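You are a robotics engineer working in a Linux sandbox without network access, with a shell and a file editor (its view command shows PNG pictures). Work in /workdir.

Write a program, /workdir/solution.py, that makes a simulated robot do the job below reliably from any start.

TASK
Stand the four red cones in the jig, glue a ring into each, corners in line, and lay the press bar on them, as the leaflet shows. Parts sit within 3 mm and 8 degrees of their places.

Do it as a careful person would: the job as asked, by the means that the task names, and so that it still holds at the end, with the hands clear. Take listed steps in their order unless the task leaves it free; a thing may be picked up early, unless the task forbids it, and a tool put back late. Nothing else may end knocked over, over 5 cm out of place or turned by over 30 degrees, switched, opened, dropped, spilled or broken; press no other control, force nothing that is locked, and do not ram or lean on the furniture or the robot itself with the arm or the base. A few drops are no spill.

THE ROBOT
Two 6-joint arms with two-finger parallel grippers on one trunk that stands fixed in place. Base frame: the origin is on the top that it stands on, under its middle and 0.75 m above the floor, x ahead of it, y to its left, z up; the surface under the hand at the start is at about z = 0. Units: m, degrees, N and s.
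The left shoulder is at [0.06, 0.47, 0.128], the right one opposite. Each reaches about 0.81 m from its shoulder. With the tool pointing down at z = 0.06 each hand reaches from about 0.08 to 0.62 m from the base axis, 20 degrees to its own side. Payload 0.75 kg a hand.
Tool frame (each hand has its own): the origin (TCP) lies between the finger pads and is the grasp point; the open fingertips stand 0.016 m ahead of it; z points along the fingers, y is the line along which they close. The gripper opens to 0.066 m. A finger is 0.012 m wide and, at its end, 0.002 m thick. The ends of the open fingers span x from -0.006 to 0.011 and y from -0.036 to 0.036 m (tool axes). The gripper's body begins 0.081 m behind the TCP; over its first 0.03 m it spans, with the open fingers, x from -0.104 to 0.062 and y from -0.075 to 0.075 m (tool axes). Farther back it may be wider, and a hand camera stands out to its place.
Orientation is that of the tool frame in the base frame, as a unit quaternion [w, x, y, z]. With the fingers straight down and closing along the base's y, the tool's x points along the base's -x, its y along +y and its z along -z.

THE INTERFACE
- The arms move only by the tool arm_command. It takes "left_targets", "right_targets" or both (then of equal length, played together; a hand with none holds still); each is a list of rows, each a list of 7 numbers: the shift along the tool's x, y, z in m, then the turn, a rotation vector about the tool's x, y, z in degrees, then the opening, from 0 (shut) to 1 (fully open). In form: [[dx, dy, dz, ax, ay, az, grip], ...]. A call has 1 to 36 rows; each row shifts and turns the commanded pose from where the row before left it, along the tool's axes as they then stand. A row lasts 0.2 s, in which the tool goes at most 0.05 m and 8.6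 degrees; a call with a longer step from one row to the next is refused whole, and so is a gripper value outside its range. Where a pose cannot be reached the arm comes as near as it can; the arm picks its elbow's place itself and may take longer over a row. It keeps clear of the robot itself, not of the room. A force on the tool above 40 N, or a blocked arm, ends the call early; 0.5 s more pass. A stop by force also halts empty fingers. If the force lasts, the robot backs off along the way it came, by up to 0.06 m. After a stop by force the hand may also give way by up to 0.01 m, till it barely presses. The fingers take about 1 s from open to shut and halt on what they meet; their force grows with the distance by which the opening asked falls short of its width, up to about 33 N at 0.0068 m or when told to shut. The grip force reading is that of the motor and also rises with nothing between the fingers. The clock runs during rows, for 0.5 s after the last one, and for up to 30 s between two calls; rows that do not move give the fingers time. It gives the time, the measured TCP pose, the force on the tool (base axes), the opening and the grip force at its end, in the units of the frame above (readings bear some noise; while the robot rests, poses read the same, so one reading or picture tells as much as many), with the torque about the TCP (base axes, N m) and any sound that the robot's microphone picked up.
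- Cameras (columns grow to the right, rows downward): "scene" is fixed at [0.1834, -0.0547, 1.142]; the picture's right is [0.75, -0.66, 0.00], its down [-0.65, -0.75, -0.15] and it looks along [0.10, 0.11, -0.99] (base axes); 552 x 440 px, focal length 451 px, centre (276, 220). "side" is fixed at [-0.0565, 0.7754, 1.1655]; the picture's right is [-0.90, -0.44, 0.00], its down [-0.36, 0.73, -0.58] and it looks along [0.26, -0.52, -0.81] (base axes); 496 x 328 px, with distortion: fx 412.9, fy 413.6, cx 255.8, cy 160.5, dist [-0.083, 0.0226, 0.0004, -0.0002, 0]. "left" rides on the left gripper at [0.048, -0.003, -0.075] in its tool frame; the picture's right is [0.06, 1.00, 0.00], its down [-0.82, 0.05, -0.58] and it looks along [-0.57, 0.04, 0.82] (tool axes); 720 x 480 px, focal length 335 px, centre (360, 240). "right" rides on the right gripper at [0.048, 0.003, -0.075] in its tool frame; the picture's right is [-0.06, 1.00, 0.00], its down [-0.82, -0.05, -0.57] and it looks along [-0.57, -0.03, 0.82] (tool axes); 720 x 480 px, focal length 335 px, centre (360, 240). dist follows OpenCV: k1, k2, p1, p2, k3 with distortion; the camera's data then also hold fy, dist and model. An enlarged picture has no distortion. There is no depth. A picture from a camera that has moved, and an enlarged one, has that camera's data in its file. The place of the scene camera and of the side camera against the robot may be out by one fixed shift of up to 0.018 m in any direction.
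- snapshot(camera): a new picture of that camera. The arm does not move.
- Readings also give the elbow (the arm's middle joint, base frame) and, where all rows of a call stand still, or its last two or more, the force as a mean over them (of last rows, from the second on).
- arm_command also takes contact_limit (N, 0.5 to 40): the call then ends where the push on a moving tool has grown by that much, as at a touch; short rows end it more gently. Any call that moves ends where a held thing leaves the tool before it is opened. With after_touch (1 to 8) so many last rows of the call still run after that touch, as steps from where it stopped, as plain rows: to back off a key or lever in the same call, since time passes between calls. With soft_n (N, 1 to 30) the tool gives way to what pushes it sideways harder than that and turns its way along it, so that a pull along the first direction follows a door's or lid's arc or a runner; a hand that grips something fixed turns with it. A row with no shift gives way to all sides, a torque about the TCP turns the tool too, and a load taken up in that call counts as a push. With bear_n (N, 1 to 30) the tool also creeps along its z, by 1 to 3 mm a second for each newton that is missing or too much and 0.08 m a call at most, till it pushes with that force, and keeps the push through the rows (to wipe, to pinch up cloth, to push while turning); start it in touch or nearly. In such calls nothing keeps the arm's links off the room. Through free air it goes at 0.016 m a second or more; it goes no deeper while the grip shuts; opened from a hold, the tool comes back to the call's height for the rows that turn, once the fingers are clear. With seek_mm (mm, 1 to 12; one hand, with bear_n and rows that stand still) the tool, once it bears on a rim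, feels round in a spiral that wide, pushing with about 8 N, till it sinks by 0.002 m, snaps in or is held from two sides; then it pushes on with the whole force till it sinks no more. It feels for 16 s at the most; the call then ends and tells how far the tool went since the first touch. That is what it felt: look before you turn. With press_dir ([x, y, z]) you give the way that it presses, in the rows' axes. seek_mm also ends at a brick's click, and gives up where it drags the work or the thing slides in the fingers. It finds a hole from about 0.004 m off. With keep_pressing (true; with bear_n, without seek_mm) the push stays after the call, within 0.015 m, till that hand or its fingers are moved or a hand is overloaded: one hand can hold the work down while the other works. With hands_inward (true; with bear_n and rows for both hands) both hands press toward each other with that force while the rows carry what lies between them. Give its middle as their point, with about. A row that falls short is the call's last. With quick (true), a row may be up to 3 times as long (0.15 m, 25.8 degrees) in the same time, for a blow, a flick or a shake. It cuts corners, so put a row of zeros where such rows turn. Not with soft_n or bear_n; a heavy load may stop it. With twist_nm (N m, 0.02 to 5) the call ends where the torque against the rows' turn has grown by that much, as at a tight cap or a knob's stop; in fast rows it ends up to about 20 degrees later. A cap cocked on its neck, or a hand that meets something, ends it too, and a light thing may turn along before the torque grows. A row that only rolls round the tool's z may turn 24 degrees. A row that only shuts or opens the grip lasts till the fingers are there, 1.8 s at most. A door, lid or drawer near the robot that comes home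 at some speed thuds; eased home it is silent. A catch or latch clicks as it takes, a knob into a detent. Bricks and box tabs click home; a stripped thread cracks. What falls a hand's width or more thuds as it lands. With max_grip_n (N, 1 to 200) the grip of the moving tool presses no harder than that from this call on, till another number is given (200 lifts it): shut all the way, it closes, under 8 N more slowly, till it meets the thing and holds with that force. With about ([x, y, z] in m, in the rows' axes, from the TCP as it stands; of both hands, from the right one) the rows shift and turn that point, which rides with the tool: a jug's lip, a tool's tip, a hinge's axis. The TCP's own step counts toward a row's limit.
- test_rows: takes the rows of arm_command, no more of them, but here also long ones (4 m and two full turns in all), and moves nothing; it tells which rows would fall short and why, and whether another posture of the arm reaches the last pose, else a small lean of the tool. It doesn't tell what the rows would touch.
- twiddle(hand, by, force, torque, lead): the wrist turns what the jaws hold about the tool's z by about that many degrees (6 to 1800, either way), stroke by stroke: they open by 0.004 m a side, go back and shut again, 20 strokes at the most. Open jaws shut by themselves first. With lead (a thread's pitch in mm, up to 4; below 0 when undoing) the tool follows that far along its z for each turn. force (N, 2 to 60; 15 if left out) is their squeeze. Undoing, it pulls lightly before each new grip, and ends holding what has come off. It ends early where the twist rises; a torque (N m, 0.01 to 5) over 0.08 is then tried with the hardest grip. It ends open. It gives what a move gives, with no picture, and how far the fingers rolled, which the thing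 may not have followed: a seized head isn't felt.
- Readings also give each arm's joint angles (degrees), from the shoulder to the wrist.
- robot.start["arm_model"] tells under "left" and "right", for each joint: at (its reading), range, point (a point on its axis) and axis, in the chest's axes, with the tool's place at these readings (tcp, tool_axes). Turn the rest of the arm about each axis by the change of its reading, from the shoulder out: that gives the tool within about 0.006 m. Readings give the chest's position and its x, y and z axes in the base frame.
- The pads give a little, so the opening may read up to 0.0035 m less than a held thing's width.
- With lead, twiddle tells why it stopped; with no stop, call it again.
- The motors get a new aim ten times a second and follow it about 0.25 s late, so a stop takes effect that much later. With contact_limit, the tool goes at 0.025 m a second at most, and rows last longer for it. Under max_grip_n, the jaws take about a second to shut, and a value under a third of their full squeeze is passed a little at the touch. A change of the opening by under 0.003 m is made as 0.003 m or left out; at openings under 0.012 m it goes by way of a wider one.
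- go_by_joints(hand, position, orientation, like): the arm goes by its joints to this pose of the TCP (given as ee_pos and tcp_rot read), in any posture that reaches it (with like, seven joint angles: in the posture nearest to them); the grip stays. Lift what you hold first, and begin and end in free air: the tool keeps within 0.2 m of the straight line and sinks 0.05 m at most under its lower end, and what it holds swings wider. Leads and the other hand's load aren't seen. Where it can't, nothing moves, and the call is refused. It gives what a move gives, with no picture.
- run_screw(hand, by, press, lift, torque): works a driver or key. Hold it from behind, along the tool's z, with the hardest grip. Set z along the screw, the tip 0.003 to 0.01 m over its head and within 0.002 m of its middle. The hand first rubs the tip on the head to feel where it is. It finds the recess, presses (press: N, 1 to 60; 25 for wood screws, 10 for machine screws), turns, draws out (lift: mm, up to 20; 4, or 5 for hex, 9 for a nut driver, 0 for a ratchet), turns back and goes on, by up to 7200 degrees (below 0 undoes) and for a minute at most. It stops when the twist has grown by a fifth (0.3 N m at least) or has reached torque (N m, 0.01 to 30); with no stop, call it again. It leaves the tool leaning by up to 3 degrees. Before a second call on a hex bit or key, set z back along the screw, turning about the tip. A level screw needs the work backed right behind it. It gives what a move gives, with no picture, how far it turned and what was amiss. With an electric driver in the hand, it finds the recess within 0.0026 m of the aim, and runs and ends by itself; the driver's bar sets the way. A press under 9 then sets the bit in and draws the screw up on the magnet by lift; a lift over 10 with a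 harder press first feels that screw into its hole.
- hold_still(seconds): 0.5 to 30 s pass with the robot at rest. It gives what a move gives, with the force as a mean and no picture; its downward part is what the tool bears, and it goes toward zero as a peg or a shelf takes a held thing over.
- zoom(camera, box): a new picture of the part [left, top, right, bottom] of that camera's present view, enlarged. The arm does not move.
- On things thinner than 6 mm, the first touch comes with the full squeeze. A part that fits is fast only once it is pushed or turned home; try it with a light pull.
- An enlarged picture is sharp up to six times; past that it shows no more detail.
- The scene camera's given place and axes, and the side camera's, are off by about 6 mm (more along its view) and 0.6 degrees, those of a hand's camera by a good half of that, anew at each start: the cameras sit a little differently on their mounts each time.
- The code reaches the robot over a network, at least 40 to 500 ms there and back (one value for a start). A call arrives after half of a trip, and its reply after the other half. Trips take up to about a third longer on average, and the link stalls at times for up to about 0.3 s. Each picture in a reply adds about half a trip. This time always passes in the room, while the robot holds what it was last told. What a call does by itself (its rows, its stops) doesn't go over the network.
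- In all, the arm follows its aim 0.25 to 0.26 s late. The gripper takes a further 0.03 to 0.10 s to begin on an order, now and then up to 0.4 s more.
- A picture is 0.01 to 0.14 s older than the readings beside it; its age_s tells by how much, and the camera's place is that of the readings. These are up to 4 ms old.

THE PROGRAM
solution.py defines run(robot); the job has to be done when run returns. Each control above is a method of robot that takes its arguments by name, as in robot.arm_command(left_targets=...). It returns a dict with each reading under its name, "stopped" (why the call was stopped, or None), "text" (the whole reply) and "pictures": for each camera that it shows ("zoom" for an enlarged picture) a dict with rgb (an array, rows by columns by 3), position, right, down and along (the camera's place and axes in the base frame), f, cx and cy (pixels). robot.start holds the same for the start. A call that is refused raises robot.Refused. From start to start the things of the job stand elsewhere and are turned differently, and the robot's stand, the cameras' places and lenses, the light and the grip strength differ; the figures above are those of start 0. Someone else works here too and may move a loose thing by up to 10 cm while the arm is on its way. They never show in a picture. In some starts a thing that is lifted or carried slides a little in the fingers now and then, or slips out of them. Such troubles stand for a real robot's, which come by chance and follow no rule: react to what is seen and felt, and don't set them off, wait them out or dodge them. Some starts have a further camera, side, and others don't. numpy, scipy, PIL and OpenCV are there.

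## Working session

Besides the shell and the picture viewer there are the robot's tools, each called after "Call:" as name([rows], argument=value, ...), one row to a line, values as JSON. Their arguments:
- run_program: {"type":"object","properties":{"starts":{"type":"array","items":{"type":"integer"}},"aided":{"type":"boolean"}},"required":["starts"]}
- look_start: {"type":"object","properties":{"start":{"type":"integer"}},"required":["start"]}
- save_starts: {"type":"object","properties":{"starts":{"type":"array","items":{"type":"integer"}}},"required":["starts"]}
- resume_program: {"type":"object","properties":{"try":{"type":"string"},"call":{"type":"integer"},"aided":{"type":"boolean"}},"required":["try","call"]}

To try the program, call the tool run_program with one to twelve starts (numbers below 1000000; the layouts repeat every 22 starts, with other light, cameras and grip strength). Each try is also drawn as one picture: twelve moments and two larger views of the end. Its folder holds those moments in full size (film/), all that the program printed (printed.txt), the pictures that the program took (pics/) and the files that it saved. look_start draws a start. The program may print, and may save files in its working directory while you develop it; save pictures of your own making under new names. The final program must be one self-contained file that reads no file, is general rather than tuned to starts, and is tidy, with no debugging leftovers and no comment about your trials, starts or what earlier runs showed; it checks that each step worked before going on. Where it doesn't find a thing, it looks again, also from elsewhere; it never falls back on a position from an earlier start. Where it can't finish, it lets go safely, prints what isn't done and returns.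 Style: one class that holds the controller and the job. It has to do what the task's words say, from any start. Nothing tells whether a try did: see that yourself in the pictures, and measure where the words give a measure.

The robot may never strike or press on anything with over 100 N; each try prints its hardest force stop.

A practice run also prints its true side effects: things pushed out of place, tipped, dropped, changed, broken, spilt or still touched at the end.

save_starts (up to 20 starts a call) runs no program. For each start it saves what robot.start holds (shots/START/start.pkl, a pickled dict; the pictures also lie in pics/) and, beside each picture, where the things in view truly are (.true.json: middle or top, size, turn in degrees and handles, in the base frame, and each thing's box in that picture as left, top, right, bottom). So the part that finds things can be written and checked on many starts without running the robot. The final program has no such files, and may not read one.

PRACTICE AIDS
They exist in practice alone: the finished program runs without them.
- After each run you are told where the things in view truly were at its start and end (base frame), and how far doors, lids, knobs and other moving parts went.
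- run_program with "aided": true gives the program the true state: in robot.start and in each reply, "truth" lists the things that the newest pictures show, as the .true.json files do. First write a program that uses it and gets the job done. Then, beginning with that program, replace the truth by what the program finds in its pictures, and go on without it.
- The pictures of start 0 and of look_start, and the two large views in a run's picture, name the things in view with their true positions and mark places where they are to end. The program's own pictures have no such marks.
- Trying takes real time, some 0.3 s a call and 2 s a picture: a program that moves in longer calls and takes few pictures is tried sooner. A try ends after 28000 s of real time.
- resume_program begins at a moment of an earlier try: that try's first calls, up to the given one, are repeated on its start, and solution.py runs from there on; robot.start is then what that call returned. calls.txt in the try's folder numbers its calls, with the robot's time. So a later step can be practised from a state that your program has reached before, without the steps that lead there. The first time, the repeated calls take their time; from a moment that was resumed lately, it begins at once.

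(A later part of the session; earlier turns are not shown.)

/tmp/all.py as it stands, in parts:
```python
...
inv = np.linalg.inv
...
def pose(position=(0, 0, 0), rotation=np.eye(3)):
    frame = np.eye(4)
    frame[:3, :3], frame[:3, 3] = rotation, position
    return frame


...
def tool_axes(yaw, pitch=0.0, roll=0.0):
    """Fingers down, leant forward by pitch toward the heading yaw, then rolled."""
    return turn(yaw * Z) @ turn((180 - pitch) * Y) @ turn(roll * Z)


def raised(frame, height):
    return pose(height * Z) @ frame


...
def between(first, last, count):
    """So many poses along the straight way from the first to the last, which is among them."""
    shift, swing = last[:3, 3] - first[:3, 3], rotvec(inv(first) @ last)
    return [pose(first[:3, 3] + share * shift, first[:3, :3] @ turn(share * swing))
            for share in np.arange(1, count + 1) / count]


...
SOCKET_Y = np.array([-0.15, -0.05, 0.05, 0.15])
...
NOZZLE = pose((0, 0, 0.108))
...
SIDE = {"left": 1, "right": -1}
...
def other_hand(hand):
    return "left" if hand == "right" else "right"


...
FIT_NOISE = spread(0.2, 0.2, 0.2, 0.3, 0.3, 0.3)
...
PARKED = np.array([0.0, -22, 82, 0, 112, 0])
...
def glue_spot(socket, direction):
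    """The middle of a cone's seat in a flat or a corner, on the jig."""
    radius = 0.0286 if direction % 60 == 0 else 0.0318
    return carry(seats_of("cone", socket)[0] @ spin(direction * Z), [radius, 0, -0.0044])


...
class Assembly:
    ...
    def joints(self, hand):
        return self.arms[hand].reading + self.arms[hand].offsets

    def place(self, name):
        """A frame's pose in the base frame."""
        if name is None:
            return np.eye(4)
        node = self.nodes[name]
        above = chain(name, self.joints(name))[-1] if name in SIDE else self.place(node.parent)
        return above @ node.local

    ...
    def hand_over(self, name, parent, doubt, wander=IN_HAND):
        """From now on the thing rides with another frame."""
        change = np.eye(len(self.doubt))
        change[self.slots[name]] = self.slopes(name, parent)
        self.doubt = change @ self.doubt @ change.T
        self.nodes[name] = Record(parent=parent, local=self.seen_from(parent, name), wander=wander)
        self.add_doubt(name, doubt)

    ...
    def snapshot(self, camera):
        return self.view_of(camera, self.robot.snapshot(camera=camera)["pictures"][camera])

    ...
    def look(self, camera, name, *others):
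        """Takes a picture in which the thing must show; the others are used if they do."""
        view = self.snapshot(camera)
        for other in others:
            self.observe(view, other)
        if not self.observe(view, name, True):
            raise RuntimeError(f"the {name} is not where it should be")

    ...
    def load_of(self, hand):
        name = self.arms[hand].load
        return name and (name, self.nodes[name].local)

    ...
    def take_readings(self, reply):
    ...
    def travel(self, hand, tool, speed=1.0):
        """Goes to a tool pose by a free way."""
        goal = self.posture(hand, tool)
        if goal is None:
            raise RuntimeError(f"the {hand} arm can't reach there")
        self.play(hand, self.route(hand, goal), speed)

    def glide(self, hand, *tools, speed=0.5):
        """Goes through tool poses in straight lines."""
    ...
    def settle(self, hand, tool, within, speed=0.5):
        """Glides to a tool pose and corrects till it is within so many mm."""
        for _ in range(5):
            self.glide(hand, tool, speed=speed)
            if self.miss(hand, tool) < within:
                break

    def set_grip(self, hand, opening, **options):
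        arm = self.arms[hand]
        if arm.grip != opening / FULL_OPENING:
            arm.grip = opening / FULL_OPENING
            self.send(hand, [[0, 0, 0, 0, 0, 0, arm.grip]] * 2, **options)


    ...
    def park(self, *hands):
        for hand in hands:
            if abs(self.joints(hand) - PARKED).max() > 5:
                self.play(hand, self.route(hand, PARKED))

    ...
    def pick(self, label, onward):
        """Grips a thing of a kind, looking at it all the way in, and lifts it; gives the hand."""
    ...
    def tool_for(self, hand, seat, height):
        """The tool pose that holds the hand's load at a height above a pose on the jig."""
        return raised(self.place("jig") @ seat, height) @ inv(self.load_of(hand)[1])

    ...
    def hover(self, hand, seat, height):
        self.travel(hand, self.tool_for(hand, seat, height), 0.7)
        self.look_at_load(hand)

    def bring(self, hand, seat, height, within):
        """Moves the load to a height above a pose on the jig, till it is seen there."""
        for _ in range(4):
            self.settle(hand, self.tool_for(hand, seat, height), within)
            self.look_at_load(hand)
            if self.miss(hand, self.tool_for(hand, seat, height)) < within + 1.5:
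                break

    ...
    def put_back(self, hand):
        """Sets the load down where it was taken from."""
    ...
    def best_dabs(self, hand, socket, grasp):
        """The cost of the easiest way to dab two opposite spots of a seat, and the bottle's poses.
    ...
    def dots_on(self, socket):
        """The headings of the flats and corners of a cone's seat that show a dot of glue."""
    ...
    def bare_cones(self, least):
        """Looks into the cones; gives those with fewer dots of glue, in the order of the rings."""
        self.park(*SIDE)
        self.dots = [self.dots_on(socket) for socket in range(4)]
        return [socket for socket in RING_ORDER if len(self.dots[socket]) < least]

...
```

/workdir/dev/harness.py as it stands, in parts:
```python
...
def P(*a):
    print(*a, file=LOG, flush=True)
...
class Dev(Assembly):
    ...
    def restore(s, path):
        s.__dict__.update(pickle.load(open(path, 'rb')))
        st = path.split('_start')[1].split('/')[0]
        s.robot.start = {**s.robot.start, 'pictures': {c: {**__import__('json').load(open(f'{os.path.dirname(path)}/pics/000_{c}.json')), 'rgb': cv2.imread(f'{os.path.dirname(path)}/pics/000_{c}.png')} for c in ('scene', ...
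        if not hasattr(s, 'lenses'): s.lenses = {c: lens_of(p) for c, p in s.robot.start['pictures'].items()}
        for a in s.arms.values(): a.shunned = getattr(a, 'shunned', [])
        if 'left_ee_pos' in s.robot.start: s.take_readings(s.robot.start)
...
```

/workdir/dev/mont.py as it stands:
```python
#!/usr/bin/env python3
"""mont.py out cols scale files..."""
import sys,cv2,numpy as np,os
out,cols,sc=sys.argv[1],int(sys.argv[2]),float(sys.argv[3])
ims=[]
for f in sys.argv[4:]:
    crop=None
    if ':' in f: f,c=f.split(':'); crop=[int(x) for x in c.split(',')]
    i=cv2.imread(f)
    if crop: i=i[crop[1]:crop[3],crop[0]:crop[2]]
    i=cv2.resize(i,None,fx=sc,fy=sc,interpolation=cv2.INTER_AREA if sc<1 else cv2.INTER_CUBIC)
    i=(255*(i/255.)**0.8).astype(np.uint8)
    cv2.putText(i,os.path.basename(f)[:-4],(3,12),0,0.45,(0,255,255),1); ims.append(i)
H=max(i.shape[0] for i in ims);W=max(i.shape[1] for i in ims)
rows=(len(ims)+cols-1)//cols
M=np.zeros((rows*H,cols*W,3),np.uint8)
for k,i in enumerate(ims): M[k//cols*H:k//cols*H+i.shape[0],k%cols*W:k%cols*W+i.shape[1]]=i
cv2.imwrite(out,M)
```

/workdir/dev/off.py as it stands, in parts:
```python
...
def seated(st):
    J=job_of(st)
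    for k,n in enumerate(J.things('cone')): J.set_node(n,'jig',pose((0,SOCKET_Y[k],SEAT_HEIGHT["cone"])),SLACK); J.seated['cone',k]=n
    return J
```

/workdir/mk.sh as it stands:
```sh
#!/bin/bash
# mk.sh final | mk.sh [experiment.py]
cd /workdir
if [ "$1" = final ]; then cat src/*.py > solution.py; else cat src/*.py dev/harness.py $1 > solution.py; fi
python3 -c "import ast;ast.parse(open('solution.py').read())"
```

```bash
cd /workdir && ls runs/024_start0/cp_2* runs/024_start7/cp_2*; cat > dev/x8.py <<'E'
def main(job):
    R = job.robot; h = 'right'
    job.restore('/workdir/runs/024_start0/cp_227_glue_cone.pkl'); a = job.arms[h]
    def show(t, r=None):
        if r: job.take_readings(r); P(t, [l for l in r['text'].split('\n') if not any(w in l.split(':')[0] for w in ('left_', 'right_', 'chest'))])
        P(t, 'read', a.reading, 'cmd-read', a.command - a.reading, 'tool', a.tool[:3, 3] * 1e3, 'cmd', a.commanded_tool[:3, 3] * 1e3, R.last.get('right_wrist_force'))
    job.bare_cones(2)
    name, source = a.load, a.source
    job.hover(h, source, 0.04); show('hover')
    job.bring(h, source, 0.012, 2.5); show('bring')
    job.settle(h, job.tool_for(h, source, -0.001), 3, 0.3); show('down')
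    P(R.test_rows(right_targets=[[0, 0, 0, 0, 0, 0, 1]])['text'])
    for k in range(2): show('open', R.arm_command(right_targets=[[0, 0, 0, 0, 0, 0, 1]] * 2))
    show('hold', R.hold_still(seconds=1))
    for k in range(4): show('back', R.arm_command(right_targets=[[0, 0, -0.01, 0, 0, 0, 1]]))
E
./mk.sh dev/x8.py
```

```text
runs/024_start0/cp_207_glue_cone.pkl
runs/024_start0/cp_227_glue_cone.pkl
runs/024_start0/cp_247_recover.pkl
runs/024_start0/cp_273_seat_ring.pkl
runs/024_start0/cp_298_seat_ring.pkl
runs/024_start7/cp_203_glue_cone.pkl
runs/024_start7/cp_220_glue_cone.pkl
runs/024_start7/cp_237_glue_cone.pkl
runs/024_start7/cp_259_recover.pkl
runs/024_start7/cp_294_seat_ring.pkl
```

Call:
resume_program(try="024_start0", call=227, aided=true)

```text
start 0: the program ran to its end; ended at 358 s after 24 calls; force stops 0; side effects: none; picture: runs/026_start0/film.png
truly, at the start (base frame, m): red cone middle [0.27, 0.284, 0.018], turned 95.0 degrees; cream ring middle [0.182, -0.262, 0.008], turned 92.0 degrees; red cone middle [0.27, 0.396, 0.018], turned 86.0 degrees; cream ring middle [0.185, -0.372, 0.008], turned -83.0 degrees; red cone middle [0.4, 0.286, 0.018], turned 84.0 degrees; cream ring middle [0.506, -0.364, 0.008], turned 15.0 degrees; red cone middle [0.4, 0.394, 0.018], turned 93.0 degrees; cream ring middle [0.386, -0.395, 0.008], turned 18.0 degrees; press bar middle [0.405, -0.015, 0.024], turned -93.0 degrees; gel glue bottle middle [0.354, -0.291, 0.054], turned -110.0 degrees
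truly, at the end (base frame, m): red cone middle [0.283, 0.12, 0.067], turned 90.0 degrees; cream ring middle [0.182, -0.262, 0.008], turned 92.0 degrees; red cone middle [0.283, -0.08, 0.067], turned 90.0 degrees; cream ring middle [0.185, -0.372, 0.008], turned -83.0 degrees; red cone middle [0.283, 0.02, 0.067], turned 90.0 degrees; cream ring middle [0.506, -0.364, 0.008], turned 15.0 degrees; red cone middle [0.283, -0.18, 0.068], turned 30.0 degrees; cream ring middle [0.386, -0.395, 0.008], turned 18.0 degrees; press bar middle [0.405, -0.015, 0.024], turned -93.0 degrees; gel glue bottle middle [0.357, -0.29, 0.054], turned -117.0 degrees; leaflet middle [0.595, -0.067, 0.133], turned -93.0 degrees
```

```bash
cd /workdir && ./lg 026_start0 330 | grep -v -E " fit |MISS|dots"; grep -A3 -i "row" runs/026_start0/log.txt | grep -v creep | head -20 | cut -c1-300
```

```text
[0 318s] route 73 gap 16 cpu 1.9
[2 329s] r q [1. -22. 82. 0. 112. 0.] dq [-74.2 -19.7 -53.5 99.8 43.5 62.] e [0.89 -0.15 -0.27 0.39 0.18 0.37] flip [0 1 0 -1 1 1] mm [-1.1 4.8 1.9] w 20.5
[6 329s] route 80 gap 27 cpu 0.0
[7 338s] r q [4. -0. 148. 102. 53. -147.] dq [3. 22.2 66.9 102. -58.6 -147.5] e [-0.11 -0.32 -0.48 -0.78 -0.56 0.51] flip [1 0 1 1 -1 -1] mm [2.2 -1.1 1.2] w 20.5
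hover read [4. -0.07 148. 101.2 53.3 -147.53] cmd-read [0.03 0.54 0.68 0.88 0.28 -0.99] tool [357.3 -291.7 89.2] cmd [354.5 -291.65 85.37] None
[10 342s] r q [5. 7. 151. 112. 54. -158.] dq [1.1 7.2 2.5 9.9 1. -11.1] e [-0.01 -0.16 -0.05 0.17 -0.43 0.09] flip [0 0 0 0 1 0] mm [1.2 -1. -0.] w 20.5
[10 342s] AT bottle [73.08 -112.77 3.39] rot [-0.25 0.19 68.78] miss 2.0 F [2.4, -0.8, 2.4]
bring read [5.11 6.93 150.4 111.32 53.86 -158.58] cmd-read [0.04 0.7 0.73 0.7 0.87 -1.08] tool [356.6 -292.6 55.6] cmd [352.26 -291.84 52.37] None
[13 346s] r q [5. 10. 151. 115. 56. -163.] dq [0.2 3.2 0.4 2.3 1.7 -4.1] e [0.25 -0.09 0.05 1.26 1.02 -0.69] flip [0 0 0 0 0 0] mm [2. 1.8 4.5] w 20.5
[13 346s] AT bottle [72.7 -111.24 -4.79] rot [0.28 -1.35 68.75] miss 6.1 F [-0.7, -2.2, 7.9]
[14 348s] r q [5. 10. 151. 115. 56. -162.] dq [-0.2 0. -0. -1.3 -1.1 0.7] e [0.15 -0.33 0.12 0.83 0.72 -0.45] flip [-1 0 0 -1 -1 1] mm [1.1 1.2 4.2] w 20.5
[14 348s] AT bottle [72.01 -111.49 -4.89] rot [0.07 -1.07 68.88] miss 5.3 F [-0.6, 1.9, 10.3]
[15 349s] r q [5. 10. 150. 114. 56. -161.] dq [-0.1 0.3 -0.1 -0.8 -0.7 0.5] e [0.05 -0.02 -0.51 -0.44 0.28 0.47] flip [0 0 -1 0 0 0] mm [1.9 1.4 2.3] w 20.8
[15 349s] AT bottle [73.4 -110.87 -6.81] rot [0.07 -0.38 69.45] miss 3.7 F [-3.8, 1.6, 14.4]
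[16 350s] r q [5. 10. 150. 113. 55. -162.] dq [-0. 0. 0.5 0.4 -0.3 -0.5] e [-0.08 0.02 -0.51 -0.71 0.18 0.36] flip [0 0 1 1 0 -1] mm [1.6 0.8 1.6] w 20.6
[16 350s] AT bottle [73.06 -111.2 -7.51] rot [-0.16 -0.26 69.59] miss 2.8 F [3.0, 1.6, 13.9]
down read [5.24 10.11 150.28 112.9 55.69 -162.31] cmd-read [-0.78 1.08 1.58 -0.24 -1.49 -0.78] tool [355.8 -290.2 45.7] cmd [346.07 -297.69 30.11] [3.0, 1.6, 13.9]
every row is in reach
open ['time_s: 351.5', "right hand out of reach, approached as far as the arm can: row 1 (row 1: the arm can't take that pose from this posture; short by 0.0 m and 3.0 degrees)", "right joints allow a turn about the tool's z of: [330.0, -10.0]"]
open read [5.14 10.2 150.26 112.91 55.77 -162.34] cmd-read [-0.68 0.99 1.6 -0.26 -1.57 -0.75] tool [356.1 -290.6 45.5] cmd [346.07 -297.69 30.11] [1.3, 0.4, 0.9]
open ['time_s: 352.6', "right joints allow a turn about the tool's z of: [330.0, -10.0]"]
open read [5.24 10.09 150.32 113.06 55.58 -162.34] cmd-read [-0.77 1.1 1.55 -0.41 -1.38 -0.75] tool [356.1 -290.6 45.5] cmd [346.07 -297.69 30.11] [1.4, -0.7, 0.8]
hold ['time_s: 354.2']
hold read [5.24 10.08 150.34 113.07 55.58 -162.35] cmd-read [-0.78 1.11 1.53 -0.42 -1.38 -0.74] tool [356. -290.6 45.5] cmd [346.07 -297.69 30.11] [0.3, -0.5, 0.9]
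back ['time_s: 355.2', "right joints allow a turn about the tool's z of: [340.0, 0.0]"]
back read [1.21 11.67 152.57 111.52 58.52 -166.59] cmd-read [3.25 -0.49 -0.71 1.14 -4.32 3.5] tool [346.3 -305.4 37.5] cmd [346.07 -297.69 30.11] [0.8, 1.8, 1.3]
back ['time_s: 356.1', "right joints allow a turn about the tool's z of: [340.0, -10.0]"]
back read [-0.78 11.07 153.58 109.42 59. -166.78] cmd-read [5.25 0.11 -1.72 3.23 -4.8 3.69] tool [340.5 -312.3 37.4] cmd [346.07 -297.69 30.11] [3.4, 0.8, -4.6]
back ['time_s: 356.9', "right joints allow a turn about the tool's z of: [340.0, -10.0]"]
back read [-2.85 9.5 154.32 106.84 59.27 -165.64] cmd-read [7.32 1.69 -2.46 5.81 -5.07 2.55] tool [336.7 -319.2 41.7] cmd [346.07 -297.69 30.11] [2.5, 0.6, -2.4]
back ['time_s: 357.9', "right joints allow a turn about the tool's z of: [330.0, -10.0]"]
back read [-5.26 7.5 155.06 103.49 59.6 -163.9] cmd-read [9.72 3.68 -3.2 9.17 -5.4 0.81] tool [331.8 -326.7 47.] cmd [346.07 -297.69 30.11] [2.9, 1.0, -3.6]
[24 358s] END cpu 6.959516121
every row is in reach
   TEXT ["right hand out of reach, approached as far as the arm can: row 1 (row 1: the arm can't take that pose from this posture; short by 0.0 m and 3.0 degrees)", "right joints allow a turn about the tool's z of: [330.0, -10.0]"]
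open ['time_s: 351.5', "right hand out of reach, approached as far as the arm can: row 1 (row 1: the arm can't take that pose from this posture; short by 0.0 m and 3.0 degrees)", "right joints allow a turn about the tool's z of: [330.0, -10.0]"]
open read [   5.14   10.2   150.26  112.91   55.77 -162.34] cmd-read [-0.68  0.99  1.6  -0.26 -1.57 -0.75] tool [ 356.1 -290.6   45.5] cmd [ 346.07 -297.69   30.11] [1.3, 0.4, 0.9]
   TEXT ["right joints allow a turn about the tool's z of: [330.0, -10.0]"]
open ['time_s: 352.6', "right joints allow a turn about the tool's z of: [330.0, -10.0]"]
```

```bash
cd /workdir && ls runs/024_start12/cp_3*; cat > dev/x9.py <<'E'
def main(job):
    R = job.robot; h = 'right'
    job.restore('/workdir/runs/024_start12/cp_384_seat_ring.pkl'); a = job.arms[h]
    def truth(t):
        job.snapshot('scene'); job.snapshot(h)
        P('TRUTH', t, R.t, [(x['name'][-4:], x['centre'][1:]) for x in R.truth if 'cone' in x['name'] or 'ring' in x['name']])
    job.glide(h, raised(job.place(h), .03)); job.set_grip(h, 0.0)
    for k in (3, 2, 1, 0):
        def tool(z): return job.place('jig') @ pose((0, SOCKET_Y[k], 0.1005 + z), tool_axes(60 if k > 1 else 30, 0)) @ pose((-0.004, 0, -0.016))
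        job.travel(h, tool(0.06)); job.look(h, job.seated['cone', k], 'jig')
        job.settle(h, tool(0.02), 1.2); job.look(h, job.seated['cone', k], 'jig')
        job.settle(h, tool(0.01), 1.2); job.glide(h, tool(-0.003), speed=.3)
        job.set_grip(h, 0.03); truth(f'in {k} w {a.width}')
        job.glide(h, tool(0.02), speed=.3); truth(f'up {k} w {a.width}')
        job.glide(h, tool(0.0), speed=.3); job.set_grip(h, 0.0); job.glide(h, tool(0.06))
E
./mk.sh dev/x9.py
```

```text
runs/024_start12/cp_317_seat_ring.pkl
runs/024_start12/cp_342_seat_ring.pkl
runs/024_start12/cp_362_seat_ring.pkl
runs/024_start12/cp_384_seat_ring.pkl
runs/024_start12/cp_396_pick.pkl
```

Call:
resume_program(try="024_start12", call=384, aided=true)

```text
start 12: the program ran to its end; ended at 545 s after 2 calls; force stops 1, the hardest at 49 N; side effects: none; picture: runs/027_start12/film.png
truly, at the start (base frame, m): red cone middle [0.22, 0.234, 0.018], turned 95.0 degrees; cream ring middle [0.082, -0.233, 0.008], turned -175.0 degrees; red cone middle [0.22, 0.346, 0.018], turned 86.0 degrees; cream ring middle [0.213, -0.491, 0.008], turned 170.0 degrees; red cone middle [0.35, 0.236, 0.018], turned 84.0 degrees; cream ring middle [0.322, -0.376, 0.008], turned 120.0 degrees; red cone middle [0.35, 0.344, 0.018], turned 93.0 degrees; cream ring middle [0.433, -0.465, 0.008], turned 38.0 degrees; press bar middle [0.348, -0.058, 0.024], turned -91.0 degrees; brown roof middle [0.273, 0.706, 0.05], turned -60.0 degrees; gel glue bottle middle [0.476, -0.293, 0.054], turned -106.0 degrees; grey battlement middle [0.178, 0.725, 0.029], turned -90.0 degrees
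truly, at the end (base frame, m): red cone middle [0.233, -0.03, 0.067], turned -30.0 degrees; cream ring middle [0.234, -0.23, 0.109], turned -150.0 degrees; red cone middle [0.233, -0.13, 0.067], turned -30.0 degrees; cream ring middle [0.233, -0.13, 0.109], turned -90.0 degrees; red cone middle [0.233, 0.07, 0.067], turned 90.0 degrees; cream ring middle [0.233, -0.03, 0.109], turned -150.0 degrees; red cone middle [0.233, -0.23, 0.067], turned 30.0 degrees; cream ring middle [0.233, 0.07, 0.109], turned 151.0 degrees; press bar middle [0.348, -0.058, 0.024], turned -91.0 degrees; gel glue bottle middle [0.479, -0.292, 0.054], turned -107.0 degrees; leaflet middle [0.556, -0.011, 0.133], turned -85.0 degrees; brown roof middle [0.273, 0.706, 0.05], turned -60.0 degrees
ack (most recent call last):
  File "solution.py", line 1631, in run
    try: main(job)
         ~~~~^^^^^
  File "solution.py", line 1644, in main
    job.travel(h, tool(0.06)); job.look(h, job.seated['cone', k], 'jig')
    ~~~~~~~~~~^^^^^^^^^^^^^^^
  File "solution.py", line 1131, in travel
    raise RuntimeError(f"the {hand} arm can't reach there")
RuntimeError: the right arm can't reach there
```

```bash
cd /workdir && python3 - <<'E'
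s=open('dev/x9.py').read()
s=s.replace("job.glide(h, raised(job.place(h), .03)); job.set_grip(h, 0.0)","job.glide(h, raised(job.place(h), .03)); job.park(h); job.set_grip(h, 0.0); job.set_grip('left', 0.0)")
s=s.replace("        def tool(z)","        h = 'left' if k > 1 else 'right'; a = job.arms[h]; job.park(other_hand(h))\n        def tool(z)").replace("60 if k > 1 else 30","-60 if k > 1 else 30")
open('dev/x9.py','w').write(s)
E
./mk.sh dev/x9.py
```

```text
(no output)
```

Call:
resume_program(try="024_start12", call=384, aided=true)

```text
start 12: the program ran to its end; ended at 646 s after 80 calls; force stops 0; side effects: none; picture: runs/028_start12/film.png
truly, at the start (base frame, m): red cone middle [0.22, 0.234, 0.018], turned 95.0 degrees; cream ring middle [0.082, -0.233, 0.008], turned -175.0 degrees; red cone middle [0.22, 0.346, 0.018], turned 86.0 degrees; cream ring middle [0.213, -0.491, 0.008], turned 170.0 degrees; red cone middle [0.35, 0.236, 0.018], turned 84.0 degrees; cream ring middle [0.322, -0.376, 0.008], turned 120.0 degrees; red cone middle [0.35, 0.344, 0.018], turned 93.0 degrees; cream ring middle [0.433, -0.465, 0.008], turned 38.0 degrees; press bar middle [0.348, -0.058, 0.024], turned -91.0 degrees; brown roof middle [0.273, 0.706, 0.05], turned -60.0 degrees; gel glue bottle middle [0.476, -0.293, 0.054], turned -106.0 degrees; grey battlement middle [0.178, 0.725, 0.029], turned -90.0 degrees
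truly, at the end (base frame, m): red cone middle [0.233, -0.03, 0.067], turned -30.0 degrees; cream ring middle [0.233, -0.23, 0.109], turned -149.0 degrees; red cone middle [0.233, -0.13, 0.067], turned -30.0 degrees; cream ring middle [0.233, -0.13, 0.109], turned -90.0 degrees; red cone middle [0.233, 0.07, 0.067], turned 90.0 degrees; cream ring middle [0.233, -0.03, 0.109], turned -150.0 degrees; red cone middle [0.233, -0.23, 0.067], turned 30.0 degrees; cream ring middle [0.233, 0.07, 0.109], turned 150.0 degrees; press bar middle [0.348, -0.058, 0.024], turned -91.0 degrees; gel glue bottle middle [0.479, -0.292, 0.054], turned -107.0 degrees; leaflet middle [0.556, -0.011, 0.133], turned -85.0 degrees; brown roof middle [0.273, 0.706, 0.05], turned -60.0 degrees
```

```bash
cd /workdir && grep -E "TRUTH|Trace|Error" runs/028_start12/log.txt | cut -c1-420; ls runs/028_start12/pics | tail -12
```

```text
TRUTH in 3 w 0.027 569.2 [('cone', [-0.03, 0.067]), ('ring', [-0.23, 0.109]), ('cone', [-0.13, 0.067]), ('ring', [-0.13, 0.109]), ('cone', [0.07, 0.067]), ('ring', [-0.03, 0.109]), ('cone', [-0.23, 0.067]), ('ring', [0.069, 0.109])]
TRUTH up 3 w 0.0277 570.9 [('cone', [-0.03, 0.067]), ('ring', [-0.23, 0.109]), ('cone', [-0.13, 0.067]), ('ring', [-0.13, 0.109]), ('cone', [0.07, 0.067]), ('ring', [-0.03, 0.109]), ('cone', [-0.23, 0.067]), ('ring', [0.069, 0.109])]
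TRUTH in 2 w 0.0023 594.1 [('cone', [-0.03, 0.067]), ('ring', [-0.23, 0.109]), ('cone', [-0.13, 0.067]), ('ring', [-0.13, 0.109]), ('cone', [0.07, 0.067]), ('ring', [-0.031, 0.109]), ('cone', [-0.23, 0.067]), ('ring', [0.07, 0.109])]
TRUTH up 2 w 0.0025 595.9 [('cone', [-0.03, 0.067]), ('ring', [-0.23, 0.109]), ('cone', [-0.13, 0.067]), ('ring', [-0.13, 0.109]), ('cone', [0.07, 0.067]), ('ring', [-0.032, 0.127]), ('cone', [-0.23, 0.067]), ('ring', [0.07, 0.109])]
TRUTH in 1 w 0.0027 620.1 [('cone', [-0.03, 0.067]), ('ring', [-0.23, 0.109]), ('cone', [-0.13, 0.067]), ('ring', [-0.129, 0.109]), ('cone', [0.07, 0.067]), ('ring', [-0.03, 0.109]), ('cone', [-0.23, 0.067]), ('ring', [0.07, 0.109])]
TRUTH up 1 w 0.0029 622.1 [('cone', [-0.03, 0.067]), ('ring', [-0.23, 0.109]), ('cone', [-0.13, 0.067]), ('ring', [-0.131, 0.128]), ('cone', [0.07, 0.067]), ('ring', [-0.03, 0.109]), ('cone', [-0.23, 0.067]), ('ring', [0.07, 0.109])]
TRUTH in 0 w 0.0009 639.5 [('cone', [-0.03, 0.067]), ('ring', [-0.23, 0.109]), ('cone', [-0.13, 0.067]), ('ring', [-0.13, 0.109]), ('cone', [0.07, 0.067]), ('ring', [-0.03, 0.109]), ('cone', [-0.23, 0.067]), ('ring', [0.07, 0.109])]
TRUTH up 0 w 0.0009 641.3 [('cone', [-0.03, 0.067]), ('ring', [-0.23, 0.13]), ('cone', [-0.13, 0.067]), ('ring', [-0.13, 0.109]), ('cone', [0.07, 0.067]), ('ring', [-0.03, 0.109]), ('cone', [-0.23, 0.067]), ('ring', [0.07, 0.109])]
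492_right.json
492_right.png
495_right.json
495_right.png
499_scene.json
499_scene.png
500_right.json
500_right.png
502_scene.json
502_scene.png
503_right.json
503_right.png
```

```bash
cd /workdir && ls runs/028_start12/pics/*_left.png runs/028_start12/pics/*_right.png | tail -16 | tr '\n' ' '; grep -l "" runs/*/pics/*zoom.png 2>/dev/null | head -5; ls v | head -50; ls pics start0/pics
```

```text
runs/028_start12/pics/431_left.png runs/028_start12/pics/437_left.png runs/028_start12/pics/446_left.png runs/028_start12/pics/449_left.png runs/028_start12/pics/454_left.png runs/028_start12/pics/458_left.png runs/028_start12/pics/467_left.png runs/028_start12/pics/470_left.png runs/028_start12/pics/476_right.png runs/028_start12/pics/478_right.png runs/028_start12/pics/484_right.png runs/028_start12/pics/487_right.png runs/028_start12/pics/492_right.png runs/028_start12/pics/495_right.png runs/028_start12/pics/500_right.png runs/028_start12/pics/503_right.png runs/003_start4/pics/001_zoom.png
runs/003_start4/pics/002_zoom.png
runs/003_start4/pics/003_zoom.png
runs/003_start4/pics/004_zoom.png
runs/003_start4/pics/005_zoom.png
a.png
b.png
mleft.png
mright.png
sc0.png
sc12.png
sc18.png
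sc6.png
pics:

start0/pics:
000_left.json
000_left.png
000_right.json
000_right.png
000_scene.json
000_scene.png
000_side.json
000_side.png
```

```bash
cd /workdir && cd runs/028_start12/pics && python3 ../../../dev/mont.py /workdir/v/a.png 3 1.3 458_left.png:200,40,520,360 467_left.png:200,40,520,360 470_left.png:200,40,520,360 495_right.png:200,40,520,360 500_right.png:200,40,520,360 503_right.png:200,40,520,360; ls /workdir/runs/003_start4/pics /workdir/runs/00[12]*/pics | tr '\n' ' '
```

```text
/workdir/runs/003_start4/pics: 000_left.json 000_left.png 000_right.json 000_right.png 000_scene.json 000_scene.png 000_side.json 000_side.png 001_zoom.json 001_zoom.png 002_zoom.json 002_zoom.png 003_zoom.json 003_zoom.png 004_zoom.json 004_zoom.png 005_zoom.json 005_zoom.png 006_zoom.json 006_zoom.png 007_zoom.json 007_zoom.png 008_zoom.json 008_zoom.png ls: cannot access '/workdir/runs/00[12]*/pics': No such file or directory
```

View /workdir/v/a.png

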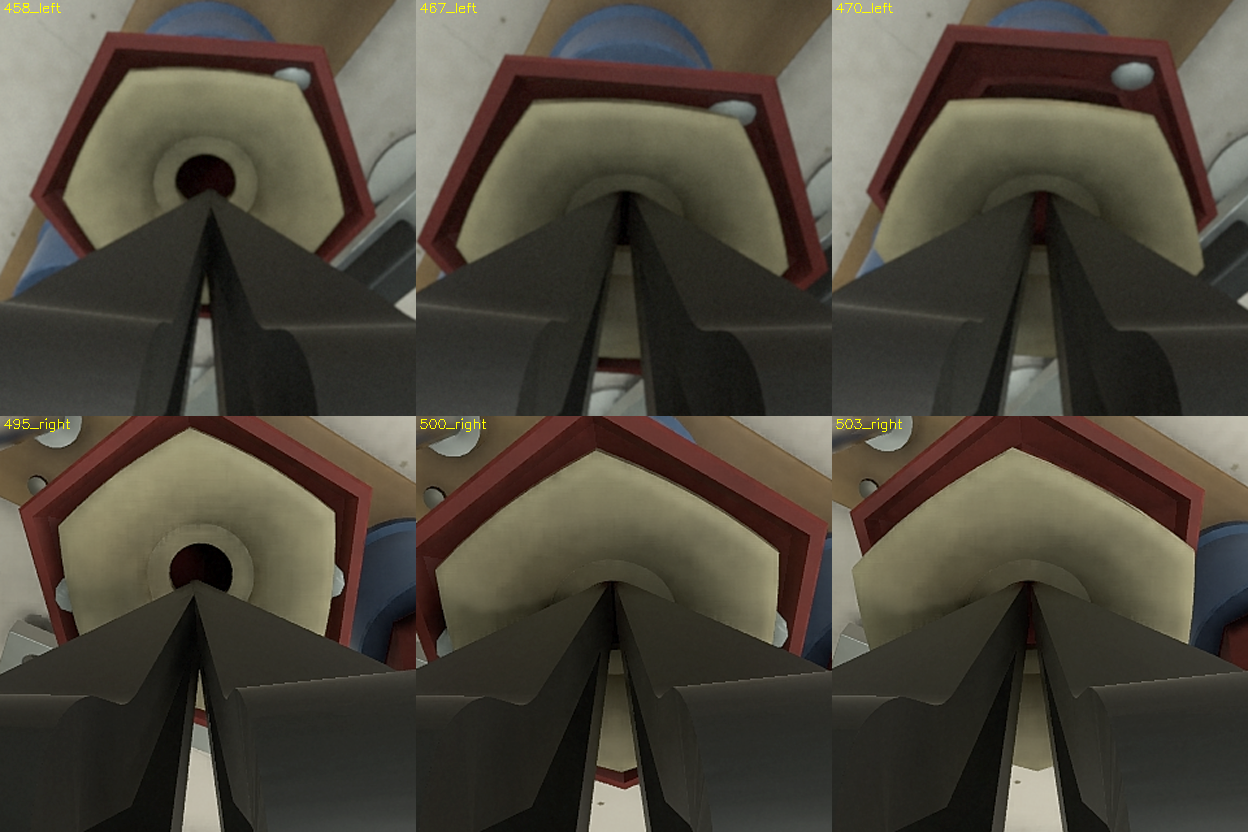

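```bash
cd /workdir && ls runs | tr '\n' ' '; python3 dev/mont.py v/a.png 3 0.8 runs/003_start4/pics/00[1-8]_zoom.png
```

```text
003_start4 004_start4 005_start4 006_start4 007_start2 007_start4 007_start5 008_start2 009_start4 010_start4 011_start2 011_start4 012_start4 012_start9 013_start18 013_start4 014_start4 015_start4 016_start4 017_start4 018_start4 019_start4 020_start4 021_start4 022_start4 023_start4 024_start0 024_start12 024_start15 024_start3 024_start6 024_start7 025_start0 026_start0 027_start12 028_start12 
```

View /workdir/v/a.png

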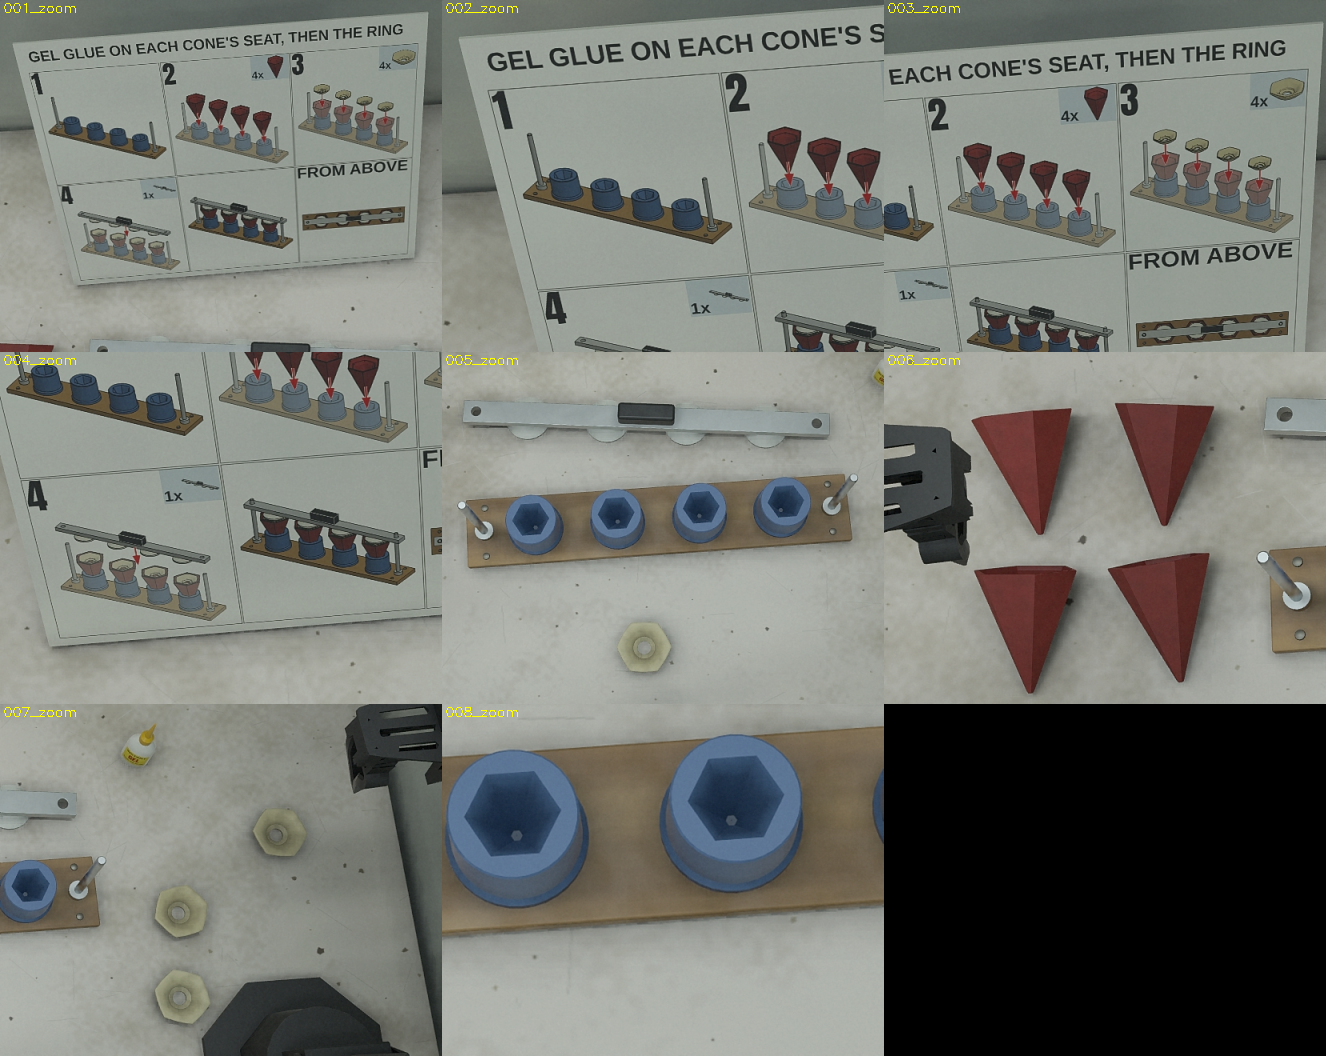

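```bash
cd /workdir && cat > dev/lift.py <<'E'
def truth(job, t, h):
    R = job.robot; job.snapshot('scene'); job.snapshot(h)
    P('TRUTH', t, R.t, sorted([(x['name'][-4:], *x['centre'][1:]) for x in R.truth if 'cone' in x['name'] or 'ring' in x['name']]))
def lift_test(job, ks):
    for k in ks:
        h = 'left' if k > 1 else 'right'; a = job.arms[h]; job.park(other_hand(h)); job.set_grip(h, 0.0)
        def tool(z): return job.place('jig') @ pose((0, SOCKET_Y[k], 0.1005 + z), tool_axes(-60 if k > 1 else 30, 0)) @ pose((-0.004, 0, -0.016))
        job.travel(h, tool(0.06)); job.look(h, job.seated['cone', k], 'jig')
        job.settle(h, tool(0.02), 1.2); job.look(h, job.seated['cone', k], 'jig')
        job.settle(h, tool(0.01), 1.2); job.glide(h, tool(-0.003), speed=.3)
        job.set_grip(h, 0.03)
        job.glide(h, tool(0.02), speed=.3); truth(job, f'up {k} w {a.width}', h)
        job.glide(h, tool(0.0), speed=.3); job.set_grip(h, 0.0); job.glide(h, tool(0.06))
E
cat dev/lift.py > dev/x9.py; cat >> dev/x9.py <<'E'
def main(job):
    R = job.robot
    job.restore('/workdir/runs/024_start12/cp_417_lay_bar.pkl')
    h = [h for h in SIDE if abs(job.joints(h) - PARKED).max() > 5][0]; source = job.arms[h].source
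    R.hold_still(seconds=30); R.hold_still(seconds=30)
    job.hand_over('bar', None, FIT_NOISE); del job.seated['bar', 0]; job.survey = lambda: None
    h = job.pick('bar', lambda *a: 0); job.glide(h, raised(job.place(h), .045)); job.arms[h].source = source
    job.put_back(h); job.park(h)
    lift_test(job, (3, 2, 1, 0))
E
./mk.sh dev/x9.py
```

```text
(no output)
```

Call:
resume_program(try="024_start12", call=417, aided=true)

```text
start 12: the program ran to its end; ended at 647 s after 11 calls; force stops 0; side effects: press bar is still touched; picture: runs/029_start12/film.png
truly, at the start (base frame, m): red cone middle [0.22, 0.234, 0.018], turned 95.0 degrees; cream ring middle [0.082, -0.233, 0.008], turned -175.0 degrees; red cone middle [0.22, 0.346, 0.018], turned 86.0 degrees; cream ring middle [0.213, -0.491, 0.008], turned 170.0 degrees; red cone middle [0.35, 0.236, 0.018], turned 84.0 degrees; cream ring middle [0.322, -0.376, 0.008], turned 120.0 degrees; red cone middle [0.35, 0.344, 0.018], turned 93.0 degrees; cream ring middle [0.433, -0.465, 0.008], turned 38.0 degrees; press bar middle [0.348, -0.058, 0.024], turned -91.0 degrees; brown roof middle [0.273, 0.706, 0.05], turned -60.0 degrees; gel glue bottle middle [0.476, -0.293, 0.054], turned -106.0 degrees; grey battlement middle [0.178, 0.725, 0.029], turned -90.0 degrees
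truly, at the end (base frame, m): red cone middle [0.233, -0.03, 0.067], turned -30.0 degrees; cream ring middle [0.233, -0.23, 0.109], turned -150.0 degrees; red cone middle [0.233, -0.13, 0.067], turned -30.0 degrees; cream ring middle [0.233, -0.13, 0.109], turned -90.0 degrees; red cone middle [0.233, 0.07, 0.067], turned 91.0 degrees; cream ring middle [0.233, -0.03, 0.109], turned -150.0 degrees; red cone middle [0.233, -0.23, 0.067], turned 30.0 degrees; cream ring middle [0.233, 0.07, 0.109], turned 151.0 degrees; press bar middle [0.23, -0.079, 0.162], turned -91.0 degrees; leaflet middle [0.556, -0.011, 0.133], turned -85.0 degrees; gel glue bottle middle [0.479, -0.292, 0.054], turned -107.0 degrees; brown roof middle [0.273, 0.706, 0.05], turned -60.0 degrees
~~~~~~~^^^^^^^^^^^^^^^^^^^^^^^^^
  File "solution.py", line 1610, in checkpoint
    pickle.dump({k: v for k, v in s.__dict__.items() if k != 'robot'}, open(f'cp_{label}.pkl', 'wb')); P(s.tag(), 'CHECKPOINT', label, 'call', s.robot.n)
    ~~~~~~~~~~~^^^^^^^^^^^^^^^^^^^^^^^^^^^^^^^^^^^^^^^^^^^^^^^^^^^^^^^^^^^^^^^^^^^^^^^^^^^^^^^^^^^^^^
AttributeError: Can't get local object 'main.<locals>.<lambda>'
```

```bash
cd /workdir && sed -i 's/job.survey = lambda: None/Dev.survey = lambda s: None/' dev/x9.py && ./mk.sh dev/x9.py
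```

```text
(no output)
```

Call:
resume_program(try="024_start12", call=417, aided=true)

```text
start 12: the program ran to its end; ended at 768 s after 96 calls; force stops 0; side effects: none; picture: runs/030_start12/film.png
truly, at the start (base frame, m): red cone middle [0.22, 0.234, 0.018], turned 95.0 degrees; cream ring middle [0.082, -0.233, 0.008], turned -175.0 degrees; red cone middle [0.22, 0.346, 0.018], turned 86.0 degrees; cream ring middle [0.213, -0.491, 0.008], turned 170.0 degrees; red cone middle [0.35, 0.236, 0.018], turned 84.0 degrees; cream ring middle [0.322, -0.376, 0.008], turned 120.0 degrees; red cone middle [0.35, 0.344, 0.018], turned 93.0 degrees; cream ring middle [0.433, -0.465, 0.008], turned 38.0 degrees; press bar middle [0.348, -0.058, 0.024], turned -91.0 degrees; brown roof middle [0.273, 0.706, 0.05], turned -60.0 degrees; gel glue bottle middle [0.476, -0.293, 0.054], turned -106.0 degrees; grey battlement middle [0.178, 0.725, 0.029], turned -90.0 degrees
truly, at the end (base frame, m): red cone middle [0.233, -0.03, 0.067], turned -30.0 degrees; cream ring middle [0.233, -0.23, 0.109], turned -150.0 degrees; red cone middle [0.233, -0.13, 0.067], turned -30.0 degrees; cream ring middle [0.233, -0.13, 0.109], turned -90.0 degrees; red cone middle [0.233, 0.07, 0.067], turned 90.0 degrees; cream ring middle [0.233, -0.03, 0.109], turned -150.0 degrees; red cone middle [0.233, -0.23, 0.067], turned 30.0 degrees; cream ring middle [0.233, 0.07, 0.109], turned 151.0 degrees; press bar middle [0.349, -0.058, 0.024], turned -91.0 degrees; gel glue bottle middle [0.479, -0.292, 0.054], turned -107.0 degrees; leaflet middle [0.556, -0.011, 0.133], turned -85.0 degrees; brown roof middle [0.273, 0.706, 0.05], turned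 -60.0 degrees
```

```bash
cd /workdir && grep -E "TRUTH|Trace|Error" runs/030_start12/log.txt | cut -c1-420
```

```text
TRUTH up 3 w 0.0044 693.3 [('cone', -0.23, 0.067), ('cone', -0.13, 0.067), ('cone', -0.03, 0.067), ('cone', 0.07, 0.067), ('ring', -0.23, 0.109), ('ring', -0.13, 0.109), ('ring', -0.03, 0.109), ('ring', 0.069, 0.123)]
TRUTH up 2 w 0.0011 714.3 [('cone', -0.23, 0.067), ('cone', -0.13, 0.067), ('cone', -0.03, 0.067), ('cone', 0.07, 0.067), ('ring', -0.23, 0.109), ('ring', -0.13, 0.109), ('ring', -0.031, 0.132), ('ring', 0.07, 0.109)]
TRUTH up 1 w 0.0015 744.9 [('cone', -0.23, 0.067), ('cone', -0.13, 0.067), ('cone', -0.03, 0.067), ('cone', 0.07, 0.067), ('ring', -0.23, 0.109), ('ring', -0.131, 0.128), ('ring', -0.03, 0.109), ('ring', 0.07, 0.109)]
TRUTH up 0 w 0.0023 763.1 [('cone', -0.23, 0.067), ('cone', -0.13, 0.067), ('cone', -0.03, 0.067), ('cone', 0.07, 0.067), ('ring', -0.23, 0.129), ('ring', -0.13, 0.109), ('ring', -0.03, 0.109), ('ring', 0.07, 0.109)]
```

```bash
cd /workdir && ls -la dev | awk '{print $5,$8,$9}' | tr '\n' ';'; for f in dev/x[3-6].py; do echo "#### $f"; cut -c1-220 $f | head -40; done
```

```text
  ;4096 03:20 .;4096 02:19 ..;1835 23:55 an4.py;1484 23:55 an5.py;1126 00:38 an6.py;3611 23:42 base0.py;62108 23:55 cal.pkl;847 00:05 chk.py;1967 23:50 col.py;1533 00:09 det.py;729 23:40 e1.py;1517 23:42 e2.py;1164 23:45 e3.py;966 23:53 e4.py;610 23:58 e5.py;551 00:46 ed.py;1431 00:04 fit2.py;1149 23:49 fitbar.py;1670 02:29 fitbar2.py;1451 01:09 fitbottle.py;1999 23:44 fitcone.py;2102 23:52 fitfinger.py;1872 23:49 fitjig0.py;639 23:49 fitjig1.py;2888 02:11 fitring.py;768 02:23 fitring2.py;7524 02:19 harness.py;1828 23:49 j0.pkl;2299 23:49 j1.pkl;1012 02:17 lib.py;941 03:18 lift.py;802 23:42 mont.py;693 23:49 mount.py;1099 02:15 off.py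;14419 02:15 old_g_job.py;2012 00:40 plan1.py;1587 00:55 plan2.py;1352 01:21 plan3.py;770 01:22 plan4.py;724 02:11 plan5.py;1539 02:18 plan6.py;863 02:18 plan7.py;1693 00:53 prof.py;1012 02:18 rail.py;1441 00:00 rect.py;1672 01:09 shape.py;318 00:46 t1.py;6764 23:49 v0.py;398 00:41 x1.py;1986 00:58 x2.py;1020 01:10 x3.py;308 01:50 x4.py;705 01:56 x5.py;1140 02:03 x6.py;214 02:23 x7.py;993 02:56 x8.py;1464 03:20 x9.py;1475 00:34 x_play.py;#### dev/x3.py
exec(open('/workdir/dev/x2.py').read().split('def main')[0])
def main(job):
    job.restore('/workdir/runs/015_start4/cp_bottle.pkl')
    cone = 'cone 2'
    tilt, az, sp = 35, 180, 0
    def at(h, face, u):
        return job.tool_for('right', pose(job.place(cone)[:3, 3] + turn(face * Z) @ [u, 0, h], tool_axes(az, tilt, sp)) @ inv(NOZZLE))
    job.travel('right', at(.03, 0, 0), .7)
    job.look('right', 'bottle', 'jig', cone)
    job.watch('left', job.place(cone)[:3, 3] + [-.01, 0, .005], (60, 70))
    job.look('left', cone, 'jig', 'bottle')
    def see():
        job.look('right', 'bottle')
        for cam in ('left', 'right'):
            v = job.look_closely(cam, job.place(cone)[:3, 3] + [0, 0, .005], .036, cone, 'bottle')
        P('TIP', job.robot.n, tipz(job, cone))
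    see()
    job.checkpoint('hover')
    for face, u in ((180, .027), (240, .027)):
        for h in (.016, .010, .007, .004, .001, -.002, .016):
            job.settle('right', at(h, face, u), 3 if h > .012 else 10)
            see()
#### dev/x4.py
def main(job):
    job.restore('/workdir/runs/017_start4/cp_012_take_bottle.pkl')
    for s in range(4):
        job.glue_cone(s, .001)
    job.park('right')
    for s in range(4): job.dots[s] = job.dots_on(s); P('dots', job.dots[s])
    job.return_bottle()
    job.park('right')
    job.checkpoint('glued')
#### dev/x5.py
def rings(job):
    job.snapshot('scene'); P('TRUTH', [(t['centre'], t['yaw'], t['tilt']) for t in job.robot.truth if 'ring' in t['name']])
def main(job):
    job.restore('/workdir/runs/018_start4/cp_glued.pkl')
    for s in (3, 2, 1, 0):
        if s == 0:
            for _ in range(14): job.robot.hold_still(seconds=30)
        before = set(n for n in job.things('ring') if job.nodes[n].parent)
        job.seat_ring(s)
        name = (set(n for n in job.things('ring') if job.nodes[n].parent) - before).pop()
        job.seated['ring', s] = name
        job.park('right'); rings(job)
        job.look_closely('scene', job.mouth(s)[:3, 3], .05, job.seated['cone', s], name)
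    job.checkpoint('rings')
#### dev/x6.py
import re
def main(job):
    job.restore('/workdir/runs/018_start4/cp_glued.pkl')
    R = job.robot.robot; out = []
    rng = np.random.default_rng(1)
    for k in range(260):
        bearing = rng.uniform(-30, 115); yaw = bearing + rng.uniform(-160, 160); slant = rng.choice((-15, 0, 0, 15, 30)); z = rng.choice((.026, .026, .06))
        far = pose(SHOULDER['right'] * [1, 1, 0] + turn(bearing * Z) @ [.30, 0, z], tool_axes(yaw, slant))
        near = pose(SHOULDER['right'] * [1, 1, 0] + turn(bearing * Z) @ [.08, 0, z], far[:3, :3])
        q = solve_arm('right', far)
        if q is None or leeway(q) < 0: continue
        tools = list(chain('right', np.linspace(job.arms['right'].command, q, 9)[1:])[-1]) + between(far, near, 22)
        last = job.arms['right'].commanded_tool; rows = []
        for t in tools:
            d = inv(last) @ t; rows.append([*map(float, d[:3, 3]), *map(float, rotvec(d)), 1.]); last = t
        try: r = R.test_rows(right_targets=rows)
        except Exception as e: P('refused', e); continue
        if k < 3: P(r)
        out.append((tools, r['text']))
    pickle.dump(out, open('probe.pkl', 'wb'))
```

```bash
cd /workdir && cat dev/lift.py > dev/x9.py; cat >> dev/x9.py <<'E'
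def main(job):
    R = job.robot; Dev.survey = lambda s: None
    job.restore('/workdir/runs/024_start12/cp_384_seat_ring.pkl')
    job.glide('right', raised(job.place('right'), .03)); job.park('right')
    job.pick('bottle', lambda h, n, g: job.best_dabs(h, 3, g)[0]); job.park('right')
    h = 'left'; a = job.arms[h]; job.set_grip(h, 0.0)
    for k, spots in ((3, range(0, 360, 30)), (2, ())):
        def tool(z): return job.place('jig') @ pose((0, SOCKET_Y[k], 0.1005 + z), tool_axes(-60, 0)) @ pose((-0.004, 0, -0.016))
        cone = job.seated['cone', k]
        job.travel(h, tool(0.06)); job.look(h, cone, 'jig')
        job.settle(h, tool(0.02), 1.2); job.look(h, cone, 'jig')
        job.settle(h, tool(0.01), 1.2); job.glide(h, tool(-0.003), speed=.3)
        job.set_grip(h, 0.03); job.glide(h, tool(0.05), speed=.3); truth(job, f'out {k} w {a.width}', h)
        job.park(h); ring = job.nodes.pop(job.seated['ring', k]); name = job.seated.pop(('ring', k))
        r = 'right'; cost, dabs = job.best_dabs(r, k, inv(job.load_of(r)[1])); first = list(dabs.values())[0]
        axes = (first @ NOZZLE)[:3, :3]
        job.hover(r, between(*dabs.values(), 2)[0], 0.035); job.bring(r, first, 0.016, 2)
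        for spot in spots or [(list(dabs)[0] + d) % 360 for d in (60, 240)]:
            dab = pose(glue_spot(k, spot) * [.93, 1, 1] + [0, -.07 * (glue_spot(k, spot)[1] - SOCKET_Y[k]), 0], axes) @ inv(NOZZLE)
            job.glide(r, job.tool_for(r, dab, 0.012)); job.glide(r, job.tool_for(r, dab, 0.000), speed=.3)
            if not spots: R.arm_command(right_targets=[[0, 0, 0, 0, 0, 0, 0]] * 20, max_grip_n=200); R.arm_command(right_targets=[[0, 0, 0, 0, 0, 0, 0]] * 2, max_grip_n=14)
            job.glide(r, job.tool_for(r, dab, 0.012))
        P('GLUED', R.t); job.glide(r, raised(job.place(r), .03)); job.park(r); job.dots_on(k)
        job.travel(h, tool(0.03)); job.snapshot(h); job.settle(h, tool(0.015), 2); job.glide(h, tool(-0.006), speed=.3); P('IN', R.t)
        R.hold_still(seconds=30); truth(job, f'pressed {k}', h)
        job.glide(h, tool(0.02), speed=.3); truth(job, f'up {k} w {a.width}', h)
        job.glide(h, tool(0.0), speed=.3); job.set_grip(h, 0.0); job.glide(h, tool(0.06))
        job.nodes[name] = ring; job.seated['ring', k] = name
    lift_test(job, (3, 2))
E
./mk.sh dev/x9.py
```

```text
(no output)
```

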